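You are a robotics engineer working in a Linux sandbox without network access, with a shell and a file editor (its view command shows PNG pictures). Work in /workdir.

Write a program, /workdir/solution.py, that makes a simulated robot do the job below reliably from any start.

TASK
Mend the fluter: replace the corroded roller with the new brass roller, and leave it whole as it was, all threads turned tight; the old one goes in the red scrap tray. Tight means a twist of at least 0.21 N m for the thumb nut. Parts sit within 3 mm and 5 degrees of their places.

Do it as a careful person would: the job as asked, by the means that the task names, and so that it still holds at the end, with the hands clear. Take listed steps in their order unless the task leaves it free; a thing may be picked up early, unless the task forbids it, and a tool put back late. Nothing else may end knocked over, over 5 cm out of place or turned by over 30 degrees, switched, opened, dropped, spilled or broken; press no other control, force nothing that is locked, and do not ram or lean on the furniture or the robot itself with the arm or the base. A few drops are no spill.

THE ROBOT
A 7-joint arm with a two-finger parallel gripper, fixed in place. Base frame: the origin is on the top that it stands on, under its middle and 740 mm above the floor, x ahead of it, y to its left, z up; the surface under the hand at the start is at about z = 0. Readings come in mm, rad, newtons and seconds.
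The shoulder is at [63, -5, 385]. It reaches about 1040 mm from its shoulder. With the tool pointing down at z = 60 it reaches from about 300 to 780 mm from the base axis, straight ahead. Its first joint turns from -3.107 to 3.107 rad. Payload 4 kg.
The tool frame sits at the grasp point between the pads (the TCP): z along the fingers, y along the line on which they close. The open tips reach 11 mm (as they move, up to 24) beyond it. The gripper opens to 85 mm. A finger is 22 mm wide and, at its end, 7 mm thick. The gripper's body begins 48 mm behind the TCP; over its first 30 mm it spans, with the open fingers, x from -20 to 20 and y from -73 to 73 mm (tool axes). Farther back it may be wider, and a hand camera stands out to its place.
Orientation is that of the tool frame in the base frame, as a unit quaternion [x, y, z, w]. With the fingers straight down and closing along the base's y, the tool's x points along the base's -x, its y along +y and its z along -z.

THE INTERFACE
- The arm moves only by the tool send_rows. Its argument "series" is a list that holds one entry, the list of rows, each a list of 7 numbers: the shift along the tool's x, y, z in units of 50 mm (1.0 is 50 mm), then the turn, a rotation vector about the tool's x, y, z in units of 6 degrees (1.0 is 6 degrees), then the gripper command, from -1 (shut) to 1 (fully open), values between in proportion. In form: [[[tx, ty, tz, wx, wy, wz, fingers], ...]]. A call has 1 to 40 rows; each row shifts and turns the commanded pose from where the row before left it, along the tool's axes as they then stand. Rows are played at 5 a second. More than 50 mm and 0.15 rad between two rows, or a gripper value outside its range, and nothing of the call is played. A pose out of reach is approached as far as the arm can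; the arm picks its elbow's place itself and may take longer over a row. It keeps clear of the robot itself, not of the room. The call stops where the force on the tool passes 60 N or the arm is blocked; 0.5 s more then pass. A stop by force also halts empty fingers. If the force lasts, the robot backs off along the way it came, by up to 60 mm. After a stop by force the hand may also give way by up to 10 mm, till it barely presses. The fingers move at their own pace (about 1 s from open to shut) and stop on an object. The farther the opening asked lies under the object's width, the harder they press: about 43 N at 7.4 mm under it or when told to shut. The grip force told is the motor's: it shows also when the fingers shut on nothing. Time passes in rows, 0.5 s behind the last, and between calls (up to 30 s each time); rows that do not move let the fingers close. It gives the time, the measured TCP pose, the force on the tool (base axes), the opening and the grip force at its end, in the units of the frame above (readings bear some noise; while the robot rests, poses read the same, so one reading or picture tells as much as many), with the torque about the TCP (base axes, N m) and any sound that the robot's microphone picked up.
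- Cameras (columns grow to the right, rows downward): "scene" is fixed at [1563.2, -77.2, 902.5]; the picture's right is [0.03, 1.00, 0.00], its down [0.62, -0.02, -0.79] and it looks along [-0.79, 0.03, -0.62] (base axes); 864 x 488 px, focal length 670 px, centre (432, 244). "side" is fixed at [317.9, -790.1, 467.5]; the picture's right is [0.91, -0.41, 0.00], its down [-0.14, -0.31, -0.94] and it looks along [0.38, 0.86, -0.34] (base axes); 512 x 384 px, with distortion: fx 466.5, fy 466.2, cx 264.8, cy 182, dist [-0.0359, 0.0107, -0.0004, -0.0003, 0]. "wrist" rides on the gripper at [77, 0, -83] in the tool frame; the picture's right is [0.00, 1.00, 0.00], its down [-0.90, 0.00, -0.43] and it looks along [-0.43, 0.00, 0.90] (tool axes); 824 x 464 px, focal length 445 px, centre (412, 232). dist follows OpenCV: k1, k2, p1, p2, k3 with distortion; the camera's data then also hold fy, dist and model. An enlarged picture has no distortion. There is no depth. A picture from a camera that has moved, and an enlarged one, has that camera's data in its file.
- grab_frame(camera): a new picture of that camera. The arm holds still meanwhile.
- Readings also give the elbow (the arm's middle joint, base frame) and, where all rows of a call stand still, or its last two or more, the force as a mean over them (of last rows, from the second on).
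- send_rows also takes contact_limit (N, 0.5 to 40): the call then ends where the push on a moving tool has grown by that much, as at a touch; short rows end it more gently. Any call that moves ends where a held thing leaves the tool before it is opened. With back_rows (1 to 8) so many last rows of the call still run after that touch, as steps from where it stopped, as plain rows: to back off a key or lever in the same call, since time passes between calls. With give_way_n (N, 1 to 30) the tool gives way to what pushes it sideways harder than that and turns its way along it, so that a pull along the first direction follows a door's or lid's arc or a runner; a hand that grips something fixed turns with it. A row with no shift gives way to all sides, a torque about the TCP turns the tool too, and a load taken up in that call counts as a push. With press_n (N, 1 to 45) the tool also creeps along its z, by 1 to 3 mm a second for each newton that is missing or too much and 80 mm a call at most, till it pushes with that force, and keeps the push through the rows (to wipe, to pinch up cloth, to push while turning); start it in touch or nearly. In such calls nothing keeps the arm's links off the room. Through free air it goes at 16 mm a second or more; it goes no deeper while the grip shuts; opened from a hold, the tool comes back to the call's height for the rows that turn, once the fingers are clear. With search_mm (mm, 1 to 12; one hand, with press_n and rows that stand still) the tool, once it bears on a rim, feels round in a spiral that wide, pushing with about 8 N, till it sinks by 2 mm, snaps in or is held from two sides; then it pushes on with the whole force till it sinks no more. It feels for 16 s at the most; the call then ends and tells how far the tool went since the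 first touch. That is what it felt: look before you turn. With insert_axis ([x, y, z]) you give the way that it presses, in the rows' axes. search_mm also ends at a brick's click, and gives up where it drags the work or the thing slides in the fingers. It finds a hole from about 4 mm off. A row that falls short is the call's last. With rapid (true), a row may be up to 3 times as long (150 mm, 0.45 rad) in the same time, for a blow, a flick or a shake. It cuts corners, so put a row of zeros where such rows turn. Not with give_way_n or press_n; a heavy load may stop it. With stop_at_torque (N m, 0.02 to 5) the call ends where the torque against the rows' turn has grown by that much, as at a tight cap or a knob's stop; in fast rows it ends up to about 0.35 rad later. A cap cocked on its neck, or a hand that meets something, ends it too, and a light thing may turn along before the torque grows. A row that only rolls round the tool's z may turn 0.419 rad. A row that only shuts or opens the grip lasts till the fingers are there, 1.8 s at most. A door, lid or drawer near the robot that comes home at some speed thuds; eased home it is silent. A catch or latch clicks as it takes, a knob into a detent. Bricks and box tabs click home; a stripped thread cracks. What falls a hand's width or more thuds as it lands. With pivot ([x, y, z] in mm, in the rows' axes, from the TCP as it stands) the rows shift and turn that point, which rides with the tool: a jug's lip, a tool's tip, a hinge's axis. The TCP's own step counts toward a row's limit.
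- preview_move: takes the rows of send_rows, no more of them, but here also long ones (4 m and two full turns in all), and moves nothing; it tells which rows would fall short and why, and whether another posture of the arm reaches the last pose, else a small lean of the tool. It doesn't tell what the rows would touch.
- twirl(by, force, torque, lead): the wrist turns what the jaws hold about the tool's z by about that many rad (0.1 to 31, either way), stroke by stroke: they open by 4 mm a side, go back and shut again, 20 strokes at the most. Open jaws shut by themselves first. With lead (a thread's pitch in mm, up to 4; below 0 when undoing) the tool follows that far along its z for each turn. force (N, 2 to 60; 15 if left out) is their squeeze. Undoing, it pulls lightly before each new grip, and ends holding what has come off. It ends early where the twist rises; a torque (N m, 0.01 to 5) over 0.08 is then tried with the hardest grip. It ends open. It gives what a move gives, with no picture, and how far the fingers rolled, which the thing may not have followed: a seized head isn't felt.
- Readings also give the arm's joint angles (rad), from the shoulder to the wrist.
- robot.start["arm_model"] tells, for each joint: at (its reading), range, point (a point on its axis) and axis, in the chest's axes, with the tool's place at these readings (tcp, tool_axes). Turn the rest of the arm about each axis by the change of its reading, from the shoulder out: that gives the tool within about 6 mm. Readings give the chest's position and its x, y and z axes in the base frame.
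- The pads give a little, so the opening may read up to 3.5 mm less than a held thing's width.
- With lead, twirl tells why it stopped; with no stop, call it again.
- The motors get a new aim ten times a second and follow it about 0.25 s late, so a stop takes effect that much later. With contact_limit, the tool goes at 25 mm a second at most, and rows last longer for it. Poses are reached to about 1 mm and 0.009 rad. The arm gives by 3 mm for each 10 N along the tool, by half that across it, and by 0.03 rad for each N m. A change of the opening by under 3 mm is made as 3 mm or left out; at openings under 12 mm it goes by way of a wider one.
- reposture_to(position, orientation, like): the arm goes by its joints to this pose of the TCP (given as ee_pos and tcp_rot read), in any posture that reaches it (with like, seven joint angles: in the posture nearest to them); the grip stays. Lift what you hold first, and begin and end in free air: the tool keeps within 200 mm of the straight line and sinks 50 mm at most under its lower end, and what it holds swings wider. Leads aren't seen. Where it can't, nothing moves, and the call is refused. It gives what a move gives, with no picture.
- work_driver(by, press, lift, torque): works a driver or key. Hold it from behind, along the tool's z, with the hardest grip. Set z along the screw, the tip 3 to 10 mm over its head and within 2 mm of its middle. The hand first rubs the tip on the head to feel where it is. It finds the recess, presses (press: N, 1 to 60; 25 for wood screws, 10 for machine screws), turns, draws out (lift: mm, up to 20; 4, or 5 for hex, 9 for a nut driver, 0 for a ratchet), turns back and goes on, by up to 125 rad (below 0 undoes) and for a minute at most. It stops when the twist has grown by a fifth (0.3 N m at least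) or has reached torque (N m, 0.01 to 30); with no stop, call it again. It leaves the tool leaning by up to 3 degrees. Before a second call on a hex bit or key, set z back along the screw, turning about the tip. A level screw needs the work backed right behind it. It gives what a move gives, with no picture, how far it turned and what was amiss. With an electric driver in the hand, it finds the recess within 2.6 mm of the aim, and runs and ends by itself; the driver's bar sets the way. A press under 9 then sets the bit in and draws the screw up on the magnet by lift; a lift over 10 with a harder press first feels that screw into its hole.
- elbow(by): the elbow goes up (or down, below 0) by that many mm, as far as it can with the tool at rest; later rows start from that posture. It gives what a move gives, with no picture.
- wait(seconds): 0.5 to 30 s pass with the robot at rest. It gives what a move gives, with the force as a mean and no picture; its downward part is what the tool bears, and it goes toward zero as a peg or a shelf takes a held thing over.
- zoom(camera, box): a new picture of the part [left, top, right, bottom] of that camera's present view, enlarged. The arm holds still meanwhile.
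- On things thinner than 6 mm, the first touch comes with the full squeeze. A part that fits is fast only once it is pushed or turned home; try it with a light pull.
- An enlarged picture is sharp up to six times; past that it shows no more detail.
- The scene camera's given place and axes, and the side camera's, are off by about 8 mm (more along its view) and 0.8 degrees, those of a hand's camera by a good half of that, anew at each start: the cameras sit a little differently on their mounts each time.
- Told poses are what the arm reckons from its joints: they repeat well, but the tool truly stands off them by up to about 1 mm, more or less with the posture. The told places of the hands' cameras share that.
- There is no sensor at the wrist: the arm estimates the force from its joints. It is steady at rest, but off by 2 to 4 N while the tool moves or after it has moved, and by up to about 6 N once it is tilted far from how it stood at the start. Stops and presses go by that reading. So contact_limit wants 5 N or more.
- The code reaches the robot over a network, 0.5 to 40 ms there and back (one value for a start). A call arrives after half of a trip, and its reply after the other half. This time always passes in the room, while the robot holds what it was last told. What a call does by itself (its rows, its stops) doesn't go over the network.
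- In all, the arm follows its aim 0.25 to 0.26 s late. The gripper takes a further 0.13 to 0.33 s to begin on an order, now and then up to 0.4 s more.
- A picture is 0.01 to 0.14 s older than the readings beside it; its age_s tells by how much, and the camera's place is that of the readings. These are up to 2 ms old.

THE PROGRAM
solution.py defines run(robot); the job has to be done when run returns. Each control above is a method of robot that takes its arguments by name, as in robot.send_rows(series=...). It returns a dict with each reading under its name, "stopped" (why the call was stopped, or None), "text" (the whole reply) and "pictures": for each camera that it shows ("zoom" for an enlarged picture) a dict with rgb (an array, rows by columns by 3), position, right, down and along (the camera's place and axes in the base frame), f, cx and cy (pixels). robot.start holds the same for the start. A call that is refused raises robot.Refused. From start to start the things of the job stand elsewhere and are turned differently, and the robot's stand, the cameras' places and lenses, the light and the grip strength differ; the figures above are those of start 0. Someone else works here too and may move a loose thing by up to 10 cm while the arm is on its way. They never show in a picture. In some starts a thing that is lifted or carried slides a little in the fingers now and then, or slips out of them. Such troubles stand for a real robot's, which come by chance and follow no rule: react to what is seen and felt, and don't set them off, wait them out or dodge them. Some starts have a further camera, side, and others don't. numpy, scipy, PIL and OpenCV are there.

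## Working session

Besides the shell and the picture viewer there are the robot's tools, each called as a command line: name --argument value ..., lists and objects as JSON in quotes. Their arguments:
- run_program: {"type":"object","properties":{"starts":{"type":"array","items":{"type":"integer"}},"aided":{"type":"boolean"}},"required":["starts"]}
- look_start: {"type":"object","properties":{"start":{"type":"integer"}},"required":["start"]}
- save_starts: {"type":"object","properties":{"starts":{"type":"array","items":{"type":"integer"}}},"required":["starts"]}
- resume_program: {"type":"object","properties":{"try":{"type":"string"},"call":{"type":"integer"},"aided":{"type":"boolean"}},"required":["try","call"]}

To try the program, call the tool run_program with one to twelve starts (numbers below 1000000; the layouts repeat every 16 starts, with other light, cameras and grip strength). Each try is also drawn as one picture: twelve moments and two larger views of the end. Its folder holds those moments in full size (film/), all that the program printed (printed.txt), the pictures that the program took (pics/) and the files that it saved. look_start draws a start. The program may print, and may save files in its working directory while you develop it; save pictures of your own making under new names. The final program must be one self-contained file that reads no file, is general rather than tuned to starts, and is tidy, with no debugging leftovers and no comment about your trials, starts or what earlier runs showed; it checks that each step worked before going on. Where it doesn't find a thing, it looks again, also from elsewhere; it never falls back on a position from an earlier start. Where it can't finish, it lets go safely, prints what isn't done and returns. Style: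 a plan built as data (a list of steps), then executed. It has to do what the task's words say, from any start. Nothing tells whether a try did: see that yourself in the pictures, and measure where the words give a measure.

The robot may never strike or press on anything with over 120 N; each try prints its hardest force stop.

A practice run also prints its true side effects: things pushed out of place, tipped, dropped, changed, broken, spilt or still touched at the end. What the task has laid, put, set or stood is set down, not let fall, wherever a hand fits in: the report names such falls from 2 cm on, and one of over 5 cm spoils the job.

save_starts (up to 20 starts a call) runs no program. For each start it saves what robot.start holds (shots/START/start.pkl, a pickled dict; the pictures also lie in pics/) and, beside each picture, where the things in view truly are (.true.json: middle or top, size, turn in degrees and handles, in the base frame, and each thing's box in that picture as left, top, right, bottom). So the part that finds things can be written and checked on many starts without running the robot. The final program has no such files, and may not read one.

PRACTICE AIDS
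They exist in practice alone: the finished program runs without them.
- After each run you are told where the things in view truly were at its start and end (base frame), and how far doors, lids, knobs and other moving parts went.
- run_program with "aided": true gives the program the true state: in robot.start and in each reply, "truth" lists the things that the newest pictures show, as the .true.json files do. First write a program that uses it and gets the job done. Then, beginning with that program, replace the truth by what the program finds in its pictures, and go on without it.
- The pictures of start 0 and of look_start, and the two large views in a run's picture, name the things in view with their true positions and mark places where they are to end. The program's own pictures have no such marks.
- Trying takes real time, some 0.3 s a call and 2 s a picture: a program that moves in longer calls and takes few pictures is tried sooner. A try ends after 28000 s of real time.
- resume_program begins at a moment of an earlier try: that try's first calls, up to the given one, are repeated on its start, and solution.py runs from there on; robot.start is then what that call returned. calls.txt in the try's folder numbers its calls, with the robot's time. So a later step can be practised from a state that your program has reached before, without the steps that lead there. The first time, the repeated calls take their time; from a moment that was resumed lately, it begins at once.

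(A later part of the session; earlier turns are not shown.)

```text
 329  555.0   inspect tray 0.82 [-3.9, 9.1, 9.0, 1.6, -0.0] ERR [-213.1, 105.9, 0.0] yaw 15.5 tilt 0 | F [0.2, -0.5, 0.0, 0.5] ERR [0.5, -0.8, 0.0] yaw 0.4 t
 332  558.7 !! TROUBLE in lower the arm does not reach far enough [-4.9, 29.9, 58.1, -178.4, -0.1] 26.0
 332  558.7 !! FAILED the arm does not reach far enough
 332  558.7 STEP 8 recover
 338  564.7   held corroded roller firm 0.33 [0.0, -0.0, 13.0, -0.0] ERR [-0.1, 0.9, -37.7] yaw -1.3 tilt 57
 340  569.9     feel False [225.1, 94.8, 43.1, 179.9, -0.1] goal z 42.0 [1.7, -0.3, -0.6]
 340  569.9   lower corroded roller right cradle True | F [0.2, -0.5, 0.0, 0.5] ERR [0.5, -0.8, 0.0] yaw 0.4 t
Stopped: the arm does not reach far enough. Not done:
  move corroded roller: scrap tray
  move brass roller: lower bearings
  move top roller: upper bearings
  move yoke: top of the frame
  move knob-side nut: knob-side stud
  tighten knob-side nut: knob-side stud
  move far nut: far stud
  tighten far nut: far stud
  withdraw 
 344  576.5 END

start 11: the program ran to its end; ended at 733 s after 360 calls; force stops 0; side effects: none; picture: runs/014_start11/film.png
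truly, at the start (base frame, mm): new brass roller middle [476.0, 545.0, 33.0], turned 90.0 degrees; top roller middle [469.0, 329.0, 72.0], turned 90.0 degrees; green yoke middle [470.0, 320.0, 88.0], turned 90.0 degrees; thumb nut middle [453.0, 265.0, 106.0], turned 90.0 degrees; thumb nut middle [487.0, 375.0, 106.0], turned 90.0 degrees; corroded roller middle [470.0, 320.0, 46.0], turned 90.0 degrees; red scrap tray top [575.0, 545.0, 13.0], turned 90.0 degrees; fluter leaflet middle [173.0, 337.0, 133.0], turned 102.0 degrees
truly, at the end (base frame, mm): new brass roller middle [470.0, 320.0, 46.0], turned 90.0 degrees; top roller middle [470.0, 330.0, 72.0], turned 90.0 degrees; green yoke middle [470.0, 319.0, 88.0], turned 90.0 degrees; thumb nut middle [453.0, 265.0, 106.0], turned 58.0 degrees; thumb nut middle [487.0, 375.0, 106.0], turned 56.0 degrees; corroded roller middle [577.0, 536.0, 26.0], turned 90.0 degrees; red scrap tray top [575.0, 545.0, 13.0], turned 90.0 degrees; fluter frame middle [470.0, 320.0, 60.0], turned 90.0 degrees; fluter work board middle [485.0, 320.0, 20.0], turned 90.0 degrees; red scrap tray middle [575.0, 545.0, 22.0], turned 90.0 degrees
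t 0 | F [0.2, -0.4, 0.0, 0.1] ERR [0.2, -0.2, 0.0] yaw 0.3 t
 248  433.9     feel False [43.3, 105.4, 34.6, -35.7, 0.1] goal z 35.0 [0.1, -1.2, 0.1]
 249  435.4     grip 29.6 35.8 [43.2, 105.4, 34.5, -35.7, 0.1]
 254  442.9   held knob-side nut firm 0.99 [0.2, -0.2, 12.0, -0.0] ERR [-0.3, 0.6, -0.7] yaw -34.8 tilt 0
 256  448.7     feel True [54.4, -16.4, 131.9, -48.0, 0.0] goal z 129.0 [0.2, -1.7, -0.2]
 256  448.7   lower knob-side nut knob-side stud True | F [0.1, -0.3, 0.1, 0.1] ERR [0.1, 0.0, 0.1] yaw 0.3 ti
 261  453.4   inspect knob-side nut 0.97 [55.4, -17.1, 121.1, 0.1, -0.0] ERR [0.5, 0.3, 0.1] yaw 13.3 tilt 0 | F [0.3, -0.1, 0.1, 0.1] ERR [0.3, 0.2, 0.1] yaw 0.3 ti
 261  453.4 STEP 12 tighten knob-side nut knob-side stud
 263  456.9     feel False [55.4, -17.0, 132.5, -48.0, 0.0] goal z 133.1 [0.4, -0.1, 0.5]
 294  547.3    twirl fingers rolled: 2.88 | strokes: 3 | stopped: the twist at the wrist rose to the torque asked for [486.2, 375.9, 124.8]
 300  582.1   inspect knob-side nut 0.99 [54.9, -16.9, 113.0, 0.0, -0.0] ERR [-0.1, 0.6, 0.0] yaw 35.2 tilt 0 | F [0.1, 0.0, 0.1, 0.0] ERR [0.1, 0.3, 0.1] yaw 0.2 ti
 300  582.1 STEP 13 move far nut far stud
 304  585.9   inspect far nut 0.98 [-45.9, 105.8, 23.0, -0.0, -0.0] ERR [-0.3, 0.9, 0.0] yaw 3.2 tilt 0 | F [0.3, -0.3, 0.0, 0.1] ERR [0.3, 0.0, 0.0] yaw 0.3 ti
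 306  589.1     feel False [-45.4, 105.3, 35.2, -48.0, -0.1] goal z 35.0 [0.3, -0.5, -0.5]
 307  590.6     grip 28.8 35.7 [-45.6, 105.5, 35.2, -48.0, -0.1]
 312  596.4   held far nut firm 0.99 [-0.5, -0.2, 11.9, 0.0] ERR [0.6, 0.9, 0.2] yaw -45.5 tilt 0
 314  602.3     feel True [-54.6, 17.0, 132.5, -59.7, -0.1] goal z 129.0 [-0.6, -1.2, 0.8]
 314  602.3   lower far nut far stud True | F [0.2, 0.0, 0.1, -0.0] ERR [0.2, 0.3, 0.1] yaw 0.2 ti
 319  606.8   inspect far nut 0.95 [-54.7, 16.9, 121.1, -0.0, -0.0] ERR [0.3, -0.0, 0.1] yaw 15.2 tilt 0 | F [0.2, 0.0, 0.1, -0.0] ERR [0.2, 0.3, 0.1] yaw 0.2 ti
 319  606.8 STEP 14 tighten far nut far stud
 321  610.0     feel False [-54.9, 16.2, 132.2, -60.2, -0.2] goal z 133.1 [1.2, 0.0, 1.0]
 352  695.1    twirl fingers rolled: 2.897 | strokes: 3 | stopped: the twist at the wrist rose to the torque asked for [452.4, 265.9, 124.6]
 358  729.4   inspect far nut 0.92 [-54.9, 17.2, 113.0, -0.0, -0.0] ERR [-0.0, 0.3, 0.0] yaw 32.2 tilt 0 | F [0.2, 0.0, 0.1, -0.0] ERR [0.2, 0.3, 0.1] yaw 0.2 ti
 358  729.4 STEP 15 withdraw
The fluter is mended, and the corroded roller lies in the scrap tray.
 360  733.0 END

start 12: the program ran to its end; ended at 720 s after 360 calls; force stops 0; side effects: none; picture: runs/014_start12/film.png
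truly, at the start (base frame, mm): new brass roller middle [722.0, 49.0, 33.0], turned 45.0 degrees; top roller middle [565.0, -99.0, 72.0], turned 45.0 degrees; green yoke middle [559.0, -106.0, 88.0], turned 45.0 degrees; thumb nut middle [508.0, -133.0, 106.0], turned 45.0 degrees; thumb nut middle [610.0, -79.0, 106.0], turned 45.0 degrees; corroded roller middle [558.0, -106.0, 46.0], turned 45.0 degrees; red scrap tray top [792.0, -21.0, 13.0], turned 45.0 degrees; fluter frame middle [559.0, -106.0, 60.0], turned 45.0 degrees; fluter work board middle [569.0, -117.0, 20.0], turned 45.0 degrees; fluter leaflet middle [344.0, 122.0, 133.0], turned 42.0 degrees; red scrap tray middle [792.0, -21.0, 22.0], turned 45.0 degrees
truly, at the end (base frame, mm): new brass roller middle [559.0, -106.0, 46.0], turned 45.0 degrees; top roller middle [566.0, -99.0, 72.0], turned 45.0 degrees; green yoke middle [559.0, -106.0, 88.0], turned 45.0 degrees; thumb nut middle [508.0, -133.0, 106.0], turned 17.0 degrees; thumb nut middle [609.0, -79.0, 106.0], turned 14.0 degrees; corroded roller middle [782.0, -26.0, 26.0], turned 45.0 degrees; red scrap tray top [792.0, -21.0, 13.0], turned 45.0 degrees; fluter frame middle [559.0, -106.0, 60.0], turned 45.0 degrees; fluter work board middle [569.0, -117.0, 20.0], turned 45.0 degrees; red scrap tray middle [792.0, -21.0, 22.0], turned 45.0 degrees
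lt 0 | F [-0.1, 0.1, 0.1, -0.0] ERR [-0.3, 0.2, 0.1] yaw -0.1 
 248  429.9     feel False [44.4, 105.8, 35.2, -47.9, -0.2] goal z 35.0 [1.5, 0.0, 2.1]
 249  431.2     grip 29.6 33.7 [44.5, 105.8, 35.4, -47.9, -0.2]
 254  437.2   held knob-side nut firm 0.93 [0.0, -0.3, 12.0, -0.0] ERR [-0.0, 0.1, 0.4] yaw -35.1 tilt 0
 256  443.0     feel True [54.9, -16.5, 132.6, -48.1, 0.0] goal z 129.0 [0.7, 0.0, 2.8]
 256  443.0   lower knob-side nut knob-side stud True | F [-0.0, 0.5, 0.1, 0.0] ERR [-0.1, 0.6, 0.1] yaw -0.0 
 261  447.1   inspect knob-side nut 1.00 [55.2, -16.7, 121.1, 0.0, -0.0] ERR [0.6, -0.3, 0.1] yaw 13.0 tilt 0 | F [0.2, 0.4, 0.1, 0.0] ERR [0.0, 0.5, 0.1] yaw -0.0 t
 261  447.1 STEP 12 tighten knob-side nut knob-side stud
 263  450.3     feel False [55.6, -16.8, 132.5, -48.1, 0.0] goal z 133.1 [0.7, -0.6, 2.5]
 294  536.2    twirl fingers rolled: 3.054 | strokes: 3 | stopped: the twist at the wrist rose to the torque asked for [609.8, -79.2, 124.2]
 300  570.2   inspect knob-side nut 0.98 [54.9, -16.3, 113.0, 0.0, -0.0] ERR [-0.4, 0.8, 0.0] yaw 31.0 tilt 0 | F [0.2, 0.5, 0.1, 0.0] ERR [0.0, 0.6, 0.1] yaw -0.0 t
 300  570.2 STEP 13 move far nut far stud
 304  573.7   inspect far nut 1.00 [-45.0, 105.6, 23.0, -0.0, -0.0] ERR [0.1, -0.4, 0.0] yaw 13.0 tilt 0 | F [-0.2, -0.3, 0.1, 0.1] ERR [-0.3, -0.2, 0.1] yaw 0.0 
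 306  576.8     feel False [-44.4, 105.6, 35.2, -60.0, -0.2] goal z 35.0 [0.1, -0.2, 1.1]
 307  578.4     grip 29.2 33.6 [-44.5, 105.7, 35.2, -60.0, -0.2]
 312  585.5   held far nut firm 0.97 [-0.0, -0.3, 12.0, 0.0] ERR [0.6, -0.0, -0.1] yaw -46.1 tilt 0
 314  591.5     feel True [-55.2, 17.2, 132.8, -60.0, 0.0] goal z 129.0 [-0.9, 0.6, 2.8]
 314  591.5   lower far nut far stud True | F [0.0, 0.1, 0.1, -0.1] ERR [-0.1, 0.2, 0.1] yaw -0.1 
 319  596.0   inspect far nut 0.95 [-54.8, 17.1, 121.1, -0.1, -0.0] ERR [0.2, 0.3, 0.1] yaw 13.9 tilt 0 | F [0.0, 0.0, 0.1, -0.1] ERR [-0.1, 0.1, 0.1] yaw -0.1 
 319  596.0 STEP 14 tighten far nut far stud
 321  599.2     feel False [-55.2, 17.0, 132.6, -60.0, 0.0] goal z 133.1 [0.8, 0.4, 1.1]
 352  681.0    twirl fingers rolled: 3.019 | strokes: 3 | stopped: the twist at the wrist rose to the torque asked for [507.7, -133.0, 123.8]
 358  717.0   inspect far nut 0.93 [-54.8, 17.5, 113.0, -0.1, -0.0] ERR [0.2, 0.7, 0.0] yaw 27.8 tilt 0 | F [0.2, 0.3, 0.1, -0.1] ERR [0.1, 0.4, 0.1] yaw -0.2 t
 358  717.0 STEP 15 withdraw
The fluter is mended, and the corroded roller lies in the scrap tray.
 360  720.3 END

start 13: the program ran to its end; ended at 752 s after 360 calls; force stops 0; side effects: none; picture: runs/014_start13/film.png
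truly, at the start (base frame, mm): new brass roller middle [476.0, 545.0, 33.0], turned 90.0 degrees; top roller middle [469.0, 329.0, 72.0], turned 90.0 degrees; green yoke middle [470.0, 320.0, 88.0], turned 90.0 degrees; thumb nut middle [453.0, 265.0, 106.0], turned 90.0 degrees; thumb nut middle [487.0, 375.0, 106.0], turned 90.0 degrees; corroded roller middle [470.0, 320.0, 46.0], turned 90.0 degrees; red scrap tray top [575.0, 545.0, 13.0], turned 90.0 degrees; fluter leaflet middle [200.0, 287.0, 133.0], turned 92.0 degrees; fluter frame middle [470.0, 320.0, 60.0], turned 90.0 degrees; fluter work board middle [485.0, 320.0, 20.0], turned 90.0 degrees; red scrap tray middle [575.0, 545.0, 22.0], turned 90.0 degrees
truly, at the end (base frame, mm): new brass roller middle [470.0, 321.0, 46.0], turned 90.0 degrees; top roller middle [471.0, 330.0, 72.0], turned 90.0 degrees; green yoke middle [470.0, 320.0, 88.0], turned 90.0 degrees; thumb nut middle [453.0, 265.0, 106.0], turned 46.0 degrees; thumb nut middle [487.0, 375.0, 106.0], turned 66.0 degrees; corroded roller middle [578.0, 535.0, 26.0], turned 91.0 degrees; red scrap tray top [575.0, 545.0, 13.0], turned 90.0 degrees; fluter frame middle [470.0, 320.0, 60.0], turned 90.0 degrees; fluter work board middle [485.0, 320.0, 20.0], turned 90.0 degrees; red scrap tray middle [575.0, 545.0, 22.0], turned 90.0 degrees; fluter leaflet middle [200.0, 287.0, 133.0], turned 92.0 degrees
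2, -1.1, 0.0, -0.0] ERR [0.1, -1.2, 0.0] yaw 0.2 t
 248  450.9     feel False [44.1, 104.3, 34.5, -36.1, 0.0] goal z 35.0 [0.5, 0.7, 2.1]
 249  452.7     grip 29.2 44.2 [44.2, 104.4, 34.5, -36.1, -0.1]
 254  459.1   held knob-side nut firm 0.97 [-0.7, 0.2, 11.9, -0.0] ERR [-0.5, 0.1, -0.3] yaw -43.1 tilt 0
 256  465.1     feel True [55.0, -17.2, 131.9, -48.3, -0.0] goal z 128.9 [0.6, 0.3, 2.2]
 256  465.1   lower knob-side nut knob-side stud True | F [-0.3, -0.6, 0.1, 0.0] ERR [0.0, -0.7, 0.1] yaw 0.3 t
 261  469.8   inspect knob-side nut 0.99 [54.9, -17.7, 121.1, -0.0, -0.0] ERR [0.3, -0.6, 0.1] yaw 5.2 tilt 0 | F [-0.3, -0.6, 0.1, -0.0] ERR [0.0, -0.7, 0.1] yaw 0.2 t
 261  469.8 STEP 12 tighten knob-side nut knob-side stud
 263  473.1     feel False [54.9, -17.1, 132.3, -48.3, -0.1] goal z 133.1 [0.4, -0.1, 1.0]
 294  569.6    twirl fingers rolled: 2.897 | strokes: 3 | stopped: the twist at the wrist rose to the torque asked for [487.2, 375.5, 124.8]
 300  603.5   inspect knob-side nut 0.99 [54.9, -17.6, 113.0, -0.0, -0.0] ERR [0.3, -0.5, 0.0] yaw 24.2 tilt 0 | F [-0.3, -0.6, 0.1, -0.0] ERR [-0.0, -0.7, 0.1] yaw 0.2 
 300  603.5 STEP 13 move far nut far stud
 304  607.0   inspect far nut 0.99 [-44.5, 103.2, 23.0, -0.0, -0.0] ERR [-0.6, -0.0, -0.0] yaw 14.2 tilt 0 | F [-0.1, -0.9, 0.1, 0.1] ERR [0.2, -1.0, 0.1] yaw 0.3 t
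 306  610.3     feel False [-44.8, 103.4, 34.7, -47.8, 0.0] goal z 35.0 [1.1, 0.5, 0.6]
 307  611.9     grip 29.6 43.5 [-44.8, 103.4, 34.8, -47.8, 0.0]
 312  617.6   held far nut firm 0.98 [-0.4, 0.3, 11.9, 0.0] ERR [0.0, 0.9, -0.1] yaw -33.6 tilt 1
 314  623.2     feel True [-54.7, 17.5, 131.9, -60.3, -0.4] goal z 129.0 [-0.4, -2.2, -0.8]
 314  623.2   lower far nut far stud True | F [0.1, -0.3, 0.1, -0.1] ERR [0.5, -0.4, 0.1] yaw 0.1 t
 319  628.1   inspect far nut 0.96 [-54.6, 17.2, 121.1, -0.3, -0.0] ERR [0.6, -0.1, 0.1] yaw 25.0 tilt 0 | F [0.3, 0.3, 0.0, -0.3] ERR [0.6, 0.2, 0.0] yaw -0.0 t
 319  628.1 STEP 14 tighten far nut far stud
 321  631.6     feel False [-55.0, 17.4, 133.3, -60.3, -0.0] goal z 133.1 [1.2, 0.3, 1.6]
 352  713.6    twirl fingers rolled: 2.897 | strokes: 3 | stopped: the twist at the wrist rose to the torque asked for [452.5, 265.8, 124.7]
 358  748.4   inspect far nut 0.88 [-54.6, 17.3, 113.0, -0.3, -0.0] ERR [0.7, 0.0, 0.0] yaw 43.9 tilt 0 | F [0.4, 0.3, 0.0, -0.3] ERR [0.7, 0.2, 0.0] yaw -0.1 t
 358  748.4 STEP 15 withdraw
The fluter is mended, and the corroded roller lies in the scrap tray.
 360  752.1 END
```

```bash
cd /workdir; ls; ls dev runs | head -100; wc -l dev/*.py solution.py
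```

```text
dev
pics
runs
shots
solution.py
start0
dev:
aided_job.py
base.py
build.py
cal10.py
cal9.py
calib4.py
crop.py
geo.py
hooks.py
ld.py
lib.py
mont.py
p0_head.py
p1_arm.py
p2_shapes.py
p3_fit.py
p4_bench.py
p5_job.py
rs.py
t_dims.py
t_hand.py
t_local.py
t_scene.py
x_fingers.py

runs:
002_start4
003_start4
004_start4
005_start4
006_start4
007_start4
008_start4
009_start0
009_start10
009_start11
011_start0
011_start1
012_start0
013_start0
014_start10
014_start11
014_start12
014_start13
014_start2
014_start3
014_start4
014_start5
014_start6
014_start7
014_start8
014_start9
    91 dev/aided_job.py
    58 dev/base.py
    13 dev/build.py
    31 dev/cal10.py
    15 dev/cal9.py
    63 dev/calib4.py
     5 dev/crop.py
    10 dev/geo.py
    84 dev/hooks.py
    15 dev/ld.py
    13 dev/lib.py
    11 dev/mont.py
    73 dev/p0_head.py
   167 dev/p1_arm.py
   235 dev/p2_shapes.py
   270 dev/p3_fit.py
   215 dev/p4_bench.py
   299 dev/p5_job.py
    30 dev/rs.py
    41 dev/t_dims.py
    24 dev/t_hand.py
    71 dev/t_local.py
    32 dev/t_scene.py
     9 dev/x_fingers.py
  1347 solution.py
  3222 total
```

```bash
cd /workdir; for d in runs/014_start*; do echo "== $d"; grep -E "SLID|STOP|TROUBLE|spot|REACH|SOUND" $d/printed.txt | cut -c1-170 | head -30; done
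```

```text
== runs/014_start10
  11   16.5   spot tray 0.78 [-0.7, -10.4, 9.0, 1.7, -0.0] ERR [-209.9, 86.5, 0.0] yaw 15.7 tilt 0
  54  126.9   held knob-side nut SLID 0.94 [0.5, -0.5, 13.8, 0.1] ERR [0.7, 0.1, -0.4] yaw 61.2 tilt 0
 118  277.3   held far nut SLID 0.95 [1.2, -0.4, 15.0, 4.7] ERR [-0.6, -0.8, 1.7] yaw 25.2 tilt 1
 159  329.6   held top roller SLID 0.85 [0.2, -0.4, 14.9, 6.2] ERR [0.3, -0.1, 0.1] yaw -0.1 tilt 13
 183  358.5 !! TROUBLE in lower the arm does not reach far enough [-3.7, -8.9, 83.1, 179.5, 0.3] 25.6
 190  366.1   held corroded roller SLID 0.44 [-3.1, -0.1, 3.9, 14.1] ERR [0.2, -0.3, 5.5] yaw -1.0 tilt 30
 224  409.6 !! TROUBLE in lower the arm does not reach far enough [0.1, 29.6, 54.4, -179.4, -1.0] 25.2
 251  445.8 !! TROUBLE in lower the arm does not reach far enough [-0.9, 27.2, 63.9, -179.3, -0.3] 23.1
 278  482.5 !! TROUBLE in lower the arm does not reach far enough [-2.2, 27.7, 64.1, -178.6, -0.1] 25.6
 284  488.5   held corroded roller SLID 0.56 [9.4, -0.2, 16.1, -12.7] ERR [-13.1, 0.5, -39.1] yaw -1.2 tilt 33
 298  509.1   spot corroded roller 0.83 [240.3, 93.6, 22.0, 0.6, -0.0] ERR [-1.1, -2.0, -16.0] yaw 0.5 tilt 31
 306  523.7   spot corroded roller 0.86 [233.9, 94.8, 22.0, 0.3, 0.0] ERR [-7.5, -0.8, -16.0] yaw 0.2 tilt 31
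 313  535.1   spot corroded roller 0.75 [244.3, 94.8, 22.0, -0.1, -0.0] ERR [2.9, -0.8, -16.0] yaw -0.2 tilt 31
 332  558.7 !! TROUBLE in lower the arm does not reach far enough [-4.9, 29.9, 58.1, -178.4, -0.1] 26.0
== runs/014_start11
  11   15.2   spot tray 0.96 [225.6, -105.2, 9.0, 0.0, 0.0] ERR [1.0, 0.9, 0.0] yaw 0.2 tilt 0
== runs/014_start12
  11   14.4   spot tray 0.99 [225.7, -105.1, 9.0, 0.0, -0.0] ERR [0.7, -0.4, 0.0] yaw -0.0 tilt 0
== runs/014_start13
  11   15.5   spot tray 0.96 [225.4, -104.7, 9.0, -0.1, 0.0] ERR [1.2, 1.2, -0.0] yaw 0.1 tilt 0
  54  134.2   held knob-side nut SLID 0.96 [0.1, 0.2, 14.7, 4.2] ERR [0.3, 0.0, 0.4] yaw -39.5 tilt 0
 105  252.9   held far nut SLID 0.93 [-0.7, 0.1, 15.4, 0.6] ERR [-0.8, 0.8, -0.9] yaw -33.5 tilt 0
== runs/014_start2
  10   14.4   spot tray 0.89 [225.2, -105.3, 9.0, 0.0, 0.0] ERR [0.2, -0.8, -0.0] yaw 0.0 tilt 0
  53  131.4   held knob-side nut SLID 0.96 [-0.7, 0.0, 17.1, 2.7] ERR [-1.4, 1.2, -2.6] yaw -34.7 tilt 0
 104  247.3   held far nut SLID 0.94 [0.5, 0.0, 14.5, -1.7] ERR [0.4, -0.2, 0.9] yaw -32.9 tilt 0
 282  523.7    STOP stopped in row 10: the torque grew by the amount asked; the commanded pose is now the measured one [-0.2, -1.1, -0.7]
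== runs/014_start3
  11   16.5   spot tray 0.87 [177.2, -115.5, 9.0, -3.5, -0.0] ERR [-0.2, -0.9, -0.0] yaw 0.3 tilt 0
 105  239.1   held far nut SLID 0.92 [2.3, -0.3, 11.6, 0.6] ERR [-1.0, -0.9, 2.4] yaw 56.8 tilt 0
== runs/014_start4
  11   15.3   spot tray 1.00 [89.7, -113.1, 9.0, -0.6, 0.0] ERR [0.2, 0.2, 0.0] yaw 0.4 tilt 0
  54  127.1   held knob-side nut SLID 0.97 [-0.6, 0.1, 16.3, 2.4] ERR [-1.0, 1.0, -2.0] yaw -33.7 tilt 0
 105  240.7   held far nut SLID 0.97 [-0.5, 0.2, 16.3, 0.7] ERR [-1.1, 1.6, -1.8] yaw -33.7 tilt 0
== runs/014_start5
  11   15.5   spot tray 0.91 [227.2, -105.1, 9.0, -0.1, -0.0] ERR [1.8, -0.3, -0.0] yaw -0.1 tilt 0
 171  325.6   held corroded roller SLID 0.88 [0.3, 0.0, 14.5, 2.0] ERR [0.0, -0.1, 1.8] yaw 0.2 tilt 18
== runs/014_start6
  11   15.2   spot tray 0.84 [225.2, -105.3, 9.0, 0.1, -0.0] ERR [0.2, -0.4, -0.0] yaw 0.1 tilt 0
== runs/014_start7
  10   15.5   spot tray 0.99 [226.0, -105.5, 9.0, -0.5, -0.0] ERR [1.1, 0.4, -0.0] yaw -0.4 tilt 0
== runs/014_start8
  10   13.0   spot tray 0.92 [225.6, -105.2, 9.0, 0.0, 0.0] ERR [0.3, -1.5, 0.0] yaw -0.3 tilt 0
  53  124.3   held knob-side nut SLID 0.95 [0.5, -0.4, 14.2, 1.2] ERR [-0.0, -0.2, 0.1] yaw -35.2 tilt 0
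 104  240.2   held far nut SLID 0.95 [1.4, -0.3, 12.7, 2.3] ERR [1.0, -0.0, 0.8] yaw -50.0 tilt 0
 291  533.4    STOP stopped in row 4: the torque grew by the amount asked; the commanded pose is now the measured one [0.0, -2.1, 1.2]
 331  634.3    STOP stopped in row 9: the torque grew by the amount asked; the commanded pose is now the measured one [-0.4, -1.1, 0.3]
== runs/014_start9
  10   13.4   spot tray 0.84 [242.5, -100.8, 9.0, -10.5, 0.0] ERR [2.6, 0.3, -0.0] yaw -1.4 tilt 0
  53  121.0   held knob-side nut SLID 0.92 [-1.1, -0.0, 17.1, -0.8] ERR [1.4, 1.7, -3.3] yaw 70.3 tilt 0
 104  234.5   held far nut SLID 0.94 [-1.2, -0.2, 17.3, -2.6] ERR [2.4, 1.1, -2.8] yaw 56.3 tilt 1
 288  526.0    STOP stopped in row 7: the torque grew by the amount asked; the commanded pose is now the measured one [-0.6, -0.2, 0.4]
```

```bash
cd /workdir/dev; cat p0_head.py p1_arm.py p2_shapes.py
```

```text
"""Mend the fluter: swap its corroded roller for the new brass one and put it together again."""

import copy
from collections import namedtuple

import cv2
import numpy as np
from scipy.spatial.transform import Rotation

# ----------------------------------------------------------------------------------------------
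# Poses (4 x 4 matrices, mm and rad)
# ----------------------------------------------------------------------------------------------


def pose(x=0.0, y=0.0, z=0.0, turn=(0.0, 0.0, 0.0)):
    matrix = np.eye(4)
    matrix[:3, :3] = Rotation.from_rotvec(turn).as_matrix()
    matrix[:3, 3] = x, y, z
    return matrix


def flat(x, y, z, yaw=0.0):
    return pose(x, y, z, (0.0, 0.0, yaw))


def inverse(matrix):
    return np.linalg.inv(matrix)


def carry(matrix, points):
    return np.asarray(points, float) @ matrix[:3, :3].T + matrix[:3, 3]


def turn_of(matrix):
    return Rotation.from_matrix(matrix[:3, :3]).as_rotvec()


def yaw_of(matrix):
    return np.arctan2(matrix[1, 0], matrix[0, 0])


def raised(matrix, by):
    return pose(z=by) @ matrix


def nudged(matrix, change):
    return matrix @ pose(*change[:3], change[3:])


def change_from(start, end):
    step = inverse(start) @ end
    return np.concatenate([step[:3, 3], turn_of(step)])


def wrap(angle):
    return (angle + np.pi) % (2 * np.pi) - np.pi


def length(vectors):
    return np.linalg.norm(vectors, axis=-1)


FINGERS_DOWN = pose(turn=(np.pi, 0.0, 0.0))


def hand_at(x, y, z, yaw):
    """The tool pointing down, with its camera standing out in the direction yaw."""
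    return flat(x, y, z, yaw) @ FINGERS_DOWN


class Trouble(Exception):
    """A step did not have the effect that it should have had."""


# ----------------------------------------------------------------------------------------------
# The arm
# ----------------------------------------------------------------------------------------------

FULL_OPENING = 85.0
ROWS_PER_CALL = 40
WRIST_BEHIND_TOOL = 309.5
LONGEST_STRETCH = 730.0


def tip_reach(opening):
    """How far the finger tips stand beyond the TCP."""
    return np.interp(opening, [0, 26, 30, 44, 54, 70, 85], [23.8, 23.6, 23.3, 21.6, 19.8, 15.8, 10.6])


class Arm:
    """Moves the tool to absolute poses. Rows are relative, so the commanded pose is tracked here."""

    def __init__(self, robot):
        self.robot = robot
        self.reading = robot.start
        self.opening = min(self.width, FULL_OPENING)
        self.aim = self.pose
        self.doubt = 0.3
        self.shoulder = np.add(robot.start["chest position"], (robot.start["arm_model"]["point"][0][0], 0, 0))

    @property
    def pose(self):
        matrix = np.eye(4)
        matrix[:3, :3] = Rotation.from_quat(self.reading["tcp_rot"]).as_matrix()
        matrix[:3, 3] = self.reading["ee_pos"]
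        return matrix

    @property
    def width(self):
        return self.reading["width"]

    @property
    def force(self):
        return np.array(self.reading.get("mean force") or self.reading["ft_force"], float)

    def adopt(self, reading):
        """Takes over a reading after which the commanded pose is not known."""
        self.reading = reading
        self.aim = self.pose
        self.doubt = 1.0

    def bearing(self, matrix):
        x, y, _ = matrix[:3, 3] - self.shoulder
        return np.arctan2(y, x)

    def stretch(self, matrix):
        """The way from the shoulder to the wrist with the tool at that pose."""
        return carry(matrix, (0, 0, -WRIST_BEHIND_TOOL)) - self.shoulder

    def within_reach(self, matrix):
        """The pose, drawn in level toward the shoulder where it is too far; high poses keep some reserve."""
        x, y, z = self.stretch(matrix)
        longest = LONGEST_STRETCH - np.interp(matrix[2, 3], (110, 260), (0, 25))
        share = max(0.0, 1 - np.sqrt(max(longest ** 2 - z ** 2, 0.0)) / np.hypot(x, y))
        return pose(-share * x, -share * y) @ matrix

    def wrist_turn(self, matrix=None):
        """The tool's yaw from the arm's own plane, which is about the angle of the last joint."""
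        if matrix is not None:
            return wrap(yaw_of(matrix) - self.bearing(matrix))
        joint = self.reading["joint angles"][6]
        return joint + wrap(self.wrist_turn(self.aim) - joint)

    def row(self, start, end):
        step = inverse(start) @ end
        fingers = np.clip(2 * self.opening / FULL_OPENING - 1, -1, 1)
        return [float(v) for v in (*step[:3, 3] / 50, *np.degrees(turn_of(step)) / 6, fingers)]

    def play(self, poses, free=True, **options):
        """Goes through the poses. Returns whether it got to the last one without being stopped."""
        for first in range(0, len(poses), ROWS_PER_CALL):
            path = [self.aim] + poses[first:first + ROWS_PER_CALL]
            rows = [self.row(a, b) for a, b in zip(path, path[1:])]
            self.reading = self.robot.send_rows(series=[rows], **options)
            got = self.pose
            miss = got[:3, 3] - path[-1][:3, 3]
            twist = turn_of(got @ inverse(path[-1]))
            if self.reading["stopped"] or "out of reach" in self.reading["text"] \
                    or length(miss) > 6 or length(twist) > 0.05:
                self.stopped_on(path)
                if "left the tool" in (self.reading["stopped"] or ""):
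                    raise Trouble("the part slipped out of the fingers")
                return False
            self.aim = path[-1].copy()
            if free:
                gain = self.doubt / (self.doubt + (0.15 if "contact_limit" in options else 0.6))
                self.aim[:3, 3] += gain * miss
                self.aim[:3, :3] = Rotation.from_rotvec(0.7 * gain * twist).as_matrix() @ self.aim[:3, :3]
                self.doubt = (1 - gain) * self.doubt + 0.01
        return True

    def stopped_on(self, path):
        """After a touch the commanded pose lies on the rows' line; after other stops it is unknown."""
        got = self.pose
        way = path[-1][:3, 3] - path[0][:3, 3]
        straight = length(way) > 0.5 and length(turn_of(inverse(path[0]) @ path[-1])) < 0.02
        if straight and "on the row's line" in (self.reading["stopped"] or ""):
            way /= length(way)
            self.aim = path[0].copy()
            self.aim[:3, 3] += way * (way @ (got[:3, 3] - path[0][:3, 3]))
        else:
            self.adopt(self.reading)

    def line(self, goal, step=45.0, turn_step=0.14):
        """Poses along the straight line to the goal; the wrist turns the way that its joint allows."""
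        start = self.aim
        yaw_by = self.wrist_turn(goal) - self.wrist_turn() + wrap(self.bearing(goal) - self.bearing(start))
        if abs(wrap(yaw_by)) < 0.3:
            yaw_by = wrap(yaw_by)
        lean = turn_of(inverse(flat(0, 0, 0, yaw_by) @ start) @ goal)
        way = goal[:3, 3] - start[:3, 3]
        count = int(max(1, np.ceil(length(way) / step), np.ceil((abs(yaw_by) + length(lean)) / turn_step)))
        poses = []
        for share in np.arange(1, count + 1) / count:
            between = flat(0, 0, 0, share * yaw_by) @ start @ pose(turn=share * lean)
            between[:3, 3] = start[:3, 3] + share * way
            poses.append(between)
        return poses

    def move(self, goal, step=45.0, free=True):
        for _ in range(2):
            if self.play(self.line(goal, step), free):
                return
            if self.reading["stopped"]:
                raise Trouble("the arm was stopped (%s)" % self.reading["stopped"])
        if length(self.pose[:3, 3] - goal[:3, 3]) > 8:
            raise Trouble("the arm does not reach far enough")

    def feel(self, goal, step=1.5, limit=7.0, free=False):
        """Goes slowly to the goal. Returns whether it touched something on the way."""
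        return not self.play(self.line(goal, step), free, contact_limit=limit)

    def travel(self, goal, height):
        """Up to the height, across, and down to the goal."""
        goal = self.within_reach(goal)
        height = max(height, goal[2, 3])
        if length(goal[:2, 3] - self.aim[:2, 3]) > 12 or length(turn_of(inverse(self.aim) @ goal)) > 0.15:
            self.rise(height)
            self.move(self.within_reach(raised(goal, height - goal[2, 3])))
        if length(change_from(self.aim, goal) * (1, 1, 1, 100, 100, 100)) > 1:
            self.move(goal, 25.0)

    def rise(self, height, step=25.0):
        if self.aim[2, 3] < height - 1:
            self.move(self.within_reach(raised(self.aim, height - self.aim[2, 3])), step)

    def grip(self, opening):
        self.opening = opening
        self.play([self.aim] * 2, free=False)

    def rest(self):
        self.play([self.aim], free=False)

    def roll(self, by, sink=0.0, pace=0.4, **options):
        """Turns the tool about its own axis, clockwise seen from above."""
        count = int(np.ceil(abs(by) / pace))
        start = self.aim
        return self.play([start @ pose(z=sink * k / count, turn=(0, 0, by * k / count))
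                          for k in range(1, count + 1)], free=False, **options)


# ----------------------------------------------------------------------------------------------
# Shapes of the things. Board axes: x along the fluter toward its knob, z up from the table top.
# ----------------------------------------------------------------------------------------------


class Solid:
    """A box, or a cylinder about the given axis, whose ribs may stand out in its outline.

    A hole shows only its upper rim and hides nothing.
    """

    def __init__(self, centre, size, axis=None, edges=True, hole=False, ribs=0.0):
        self.centre = np.array(centre, float)
        self.half = np.array(size, float) / 2
        self.axis, self.edges, self.hole, self.ribs = axis, edges, hole, ribs

    def outline(self, eye, spacing):
        """Points on the edges that face the eye, and the edges' directions there."""
        eye = eye - self.centre
        parts = self.box_edges(eye, spacing) if self.axis is None else self.cylinder_edges(eye, spacing)
        parts = list(parts) or [(np.zeros((0, 3)), np.zeros((0, 3)))]
        return np.vstack([p for p, _ in parts]) + self.centre, np.vstack([d for _, d in parts])

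    def straight(self, through, axis, spacing):
        count = max(1, int(2 * self.half[axis] / spacing))
        direction = np.eye(3)[axis]
        along = (np.arange(count) + 1.0) / (count + 1) * 2 - 1
        return through + np.outer(along * self.half[axis], direction), np.tile(direction, (count, 1))

    def box_edges(self, eye, spacing):
        for axis in range(3):
            a, b = (axis + 1) % 3, (axis + 2) % 3
            for side_a, side_b in ((1, 1), (1, -1), (-1, 1), (-1, -1)):
                if side_a * eye[a] > self.half[a] or side_b * eye[b] > self.half[b]:
                    through = np.zeros(3)
                    through[a], through[b] = side_a * self.half[a], side_b * self.half[b]
                    yield self.straight(through, axis, spacing)

    def cylinder_edges(self, eye, spacing):
        axis, a, b = np.roll(np.eye(3), -self.axis, axis=0)
        radius, half = self.half @ a, self.half @ axis
        angles = np.linspace(0, 2 * np.pi, max(12, int(2 * np.pi * radius / spacing)), endpoint=False)
        outward = np.outer(np.cos(angles), a) + np.outer(np.sin(angles), b)
        for side in (1, -1):
            shown = (side * (eye @ axis) > half) | ((outward @ eye > radius) & (not self.hole))
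            yield (radius * outward + side * half * axis)[shown], np.cross(axis, outward)[shown]
        distance, radius = np.hypot(eye @ a, eye @ b), radius + self.ribs
        if distance > radius and not self.hole:
            for side in (1, -1):
                angle = np.arctan2(eye @ b, eye @ a) + side * np.arccos(radius / distance)
                yield self.straight(radius * (np.cos(angle) * a + np.sin(angle) * b), self.axis, spacing)

    def entry(self, starts, ends, margin=0.0):
        """The share of each segment at which it enters the solid, grown by the margin; 1 where it does not."""
        starts, ways = np.broadcast_to(starts - self.centre, ends.shape), ends - starts + 1e-9
        half = np.maximum(self.half + margin, 0.01)
        near, far = (-half - starts) / ways, (half - starts) / ways
        enter, leave = np.minimum(near, far).max(axis=1), np.maximum(near, far).min(axis=1)
        if self.axis is not None:
            across = [k for k in range(3) if k != self.axis]
            s, w = starts[:, across], ways[:, across]
            a, b, c = (w * w).sum(1), (s * w).sum(1), (s * s).sum(1) - half[across[0]] ** 2
            root = np.sqrt(np.maximum(b * b - a * c, 0))
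            enter, leave = np.maximum(enter, (-b - root) / a), np.minimum(leave, (-b + root) / a)
        enter = np.maximum(enter, 0)
        return np.where(enter < np.minimum(leave, 1), enter, 1.0)


class Line:
    """A single straight edge that hides nothing."""

    edges = hole = True

    def __init__(self, start, end):
        self.start, self.way = np.array(start, float), np.subtract(end, start, dtype=float)

    def outline(self, eye, spacing):
        count = max(1, int(length(self.way) / spacing))
        shares = (np.arange(count) + 0.5) / count
        return self.start + np.outer(shares, self.way), np.tile(self.way / length(self.way), (count, 1))


def block(x, y, bottom, top, size_x, size_y, **more):
    return Solid((x, y, (bottom + top) / 2), (size_x, size_y, top - bottom), **more)


def disc(x, y, bottom, top, diameter, **more):
    return block(x, y, bottom, top, diameter, diameter, axis=2, **more)


def shaft(left, right, diameter, **more):
    return Solid(((left + right) / 2, 0, 0), (right - left, diameter, diameter), axis=0, **more)


class Body:
    """A rigid thing. Its pose is in the base frame, or in the tool's frame while it is held."""

    def __init__(self, name, solids, held=False):
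        self.name, self.solids, self.held = name, solids, held
        self.pose = np.eye(4)

    def outline(self, eye, spacing):
        parts = [s.outline(eye, spacing) for s in self.solids if s.edges]
        return np.vstack([p for p, _ in parts]), np.vstack([d for _, d in parts])

    def crosses(self, starts, ends, margin):
        hit = np.zeros(len(ends), bool)
        for solid in self.solids:
            if not solid.hole:
                hit |= solid.entry(starts, ends, margin) < 1
        return hit


MAT, MAT_SIZE, MAT_MIDDLE = 9.0, (720.0, 310.0), -15.0
STUDS = ((55.0, -17.0), (-55.0, 17.0))
STUD_TOP = 111.0
CRADLES = {"new": (225.0, -5.0), "left": (-235.0, 95.0), "right": (225.0, 95.0)}
BARS = (-235.0, -5.0)


def board_solids():
    solids = [block(0, MAT_MIDDLE, 0, MAT, *MAT_SIZE)]
    for side in (1, -1):
        solids += [block(side * 83, y, MAT, 16, 24, 8) for y in (55, -55)]
        solids += [block(side * 100, 0, MAT, 16, 8, 24), block(BARS[0] + side * 30, BARS[1], MAT, 25.5, 10, 70)]
        for x, y in CRADLES.values():
            solids.append(block(x + side * 56, y, MAT, 29, 10, 24))
            solids += [block(x + side * 56, y + prong, 29, 39.5, 10, 7) for prong in (8.5, -8.5)]
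    return solids


def stud_solids(x=0.0, y=0.0):
    return [disc(x, y, 90, STUD_TOP - 1.2, 8), disc(x, y, STUD_TOP - 1.2, STUD_TOP, 6)]


def frame_solids():
    solids = [block(0, 0, MAT, 21, 190, 100)]
    for x, y in STUDS:
        solids += [block(x, 0, 21, 42, 16, 56, edges=False)] + stud_solids(x, y)
        solids += [block(x, cheek, 21, 90, 16, 23.2) for cheek in (16.3, -16.3)]
    return solids


def roller_solids(knob=False):
    """Origin in the middle of the fluted part."""
    right = [shaft(45.2, 72.7, 8), shaft(72.7, 86, 39.4, ribs=0.2)] if knob else [shaft(45.2, 67, 8)]
    return [shaft(-45.2, 45.2, 25.6, ribs=1.05), shaft(-67, -45.2, 8)] + right


def yoke_solids():
    """Origin in the middle of the upper face."""
    return [block(0, 0, -9, 0, 144, 54)] + [disc(x, y, -9, 0, 10.2, hole=True) for x, y in STUDS] \
        + [disc(x, 0, -21.5, -9, 7, edges=False) for x, _ in STUDS]


def nut_solids():
    """Origin in the middle of the upper face."""
    return [disc(0, 0, -9, 0, 29.2, ribs=0.3), disc(0, 0, -14, 0, 8.4, hole=True), disc(0, 0, -14, -9, 16, edges=False)]


def tray_solids():
    """Origin under the middle of the floor; the round corners are left out."""
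    solids = [block(0, 0, 0, 4, 176, 81, edges=False)]
    for side in (1, -1):
        solids += [block(0, side * 41, 0, 26, 176, 3, edges=False), block(side * 88.5, 0, 0, 26, 3, 81, edges=False)]
        for z in (0.5, 25.5):
            solids += [Line((-82, side * 42.5, z), (82, side * 42.5, z)), Line((side * 90, -35, z), (side * 90, 35, z))]
    return solids


def hand_solids(opening):
    """The edges of the pads, and rough hulls of fingers, gripper and camera, in the tool's axes."""
    tip, solids = tip_reach(opening), []
    for side in (1, -1):
        inner, outer = side * (opening / 2 + 0.35), side * (opening / 2 + 7.2)
        solids += [Line((-11, inner, tip - 36), (-11, inner, tip - 6)), Line((-5, inner, tip), (5, inner, tip)),
                   Line((9.7, inner + side, tip - 1.3), (9.7, outer - side, tip - 1.3)),
                   Line((11, outer, tip - 36), (11, outer, tip - 5)),
                   Line((11, inner + 2 * side, tip - 37.5), (11, outer - side, tip - 37.5)),
                   block(0, side * (opening / 2 + 3.5), tip - 38, tip + 0.5, 23, 8.5, edges=False),
                   block(0, side * (opening / 2 + 11), tip - 60, tip - 8, 18, 9, edges=False),
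                   block(0, side * (opening / 4 + 35), tip - 75, tip - 38, 40, 50 - opening / 4, edges=False)]
    return solids + [block(0, 0, -120, -46, 44, 146, edges=False)]


def hand_undersides(opening):
    """Points on the faces of the hand that lead as it comes down, in the tool's axes."""
    profile = [(0, 0, 11), (3.5, 0, 11), (7, 0, 11), (13, 4, 7), (16, 12, 7), (20, 20, 7), (25, 30, 7), (31, 39, 13),
               (49 - opening / 4, 62, 13), (67 - opening / 2, 85, 13)]
    fingers = [(x, side * (opening / 2 + outward), tip_reach(opening) - back)
               for outward, back, half in profile for x in (-half, 0, half) for side in (1, -1)]
    body = [(x, y, z) for x, z in ((-55, -76), (-20, -48), (20, -48), (64, -86), (88, -72), (100, -96)) for y in (-20, 20)]
    return np.array(fingers + body)


class Relief:
    """The height of the things' tops over each millimetre of the board, with the leaflet leaning back behind it."""

    CORNER, TOP = np.array([520, 320]), 300.0

    def __init__(self, board, bodies):
        self.to_grid = pose(*self.CORNER) @ inverse(board)
        x, y = np.indices(2 * self.CORNER) - self.CORNER[:, None, None]
        self.heights = np.clip(2.0 * (y - 155), 0, 285) * (np.abs(x) < 330)
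        for body in bodies:
            for solid in body.solids:
                if not solid.hole:
                    self.add(solid, self.to_grid @ body.pose)
        self.heights = cv2.GaussianBlur(self.heights, (0, 0), 1.0)

    def add(self, solid, place):
        middle, half = carry(place, solid.centre)[:2], np.abs(place[:2, :3]) @ solid.half
        low, high = (np.clip(end, 0, 2 * self.CORNER).astype(int) for end in (middle - half, middle + half + 2))
        patch = self.heights[low[0]:high[0], low[1]:high[1]]
        cells = np.indices(patch.shape + (1,)).reshape(3, -1).T + (*low, 0)
        entry = solid.entry(carry(inverse(place), cells + (0, 0, self.TOP)), carry(inverse(place), cells))
        np.maximum(patch, self.TOP * (1 - entry).reshape(patch.shape), out=patch)

    def depth_of(self, points):
        """How far the points (base frame) lie under the relief."""
        points = carry(self.to_grid, points)
        cells = np.clip(np.rint(points[..., :2]).astype(int), 0, 2 * self.CORNER - 1)
        return self.heights[cells[..., 0], cells[..., 1]] - points[..., 2]


def joined(name, bodies):
    """One rigid body from several that stand parallel, with the axes of the first."""
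    whole = Body(name, [])
    for body in bodies:
        offset = (inverse(bodies[0].pose) @ body.pose)[:3, 3]
        for solid in copy.deepcopy(body.solids):
            solid.centre += offset
            whole.solids.append(solid)
    return whole
```

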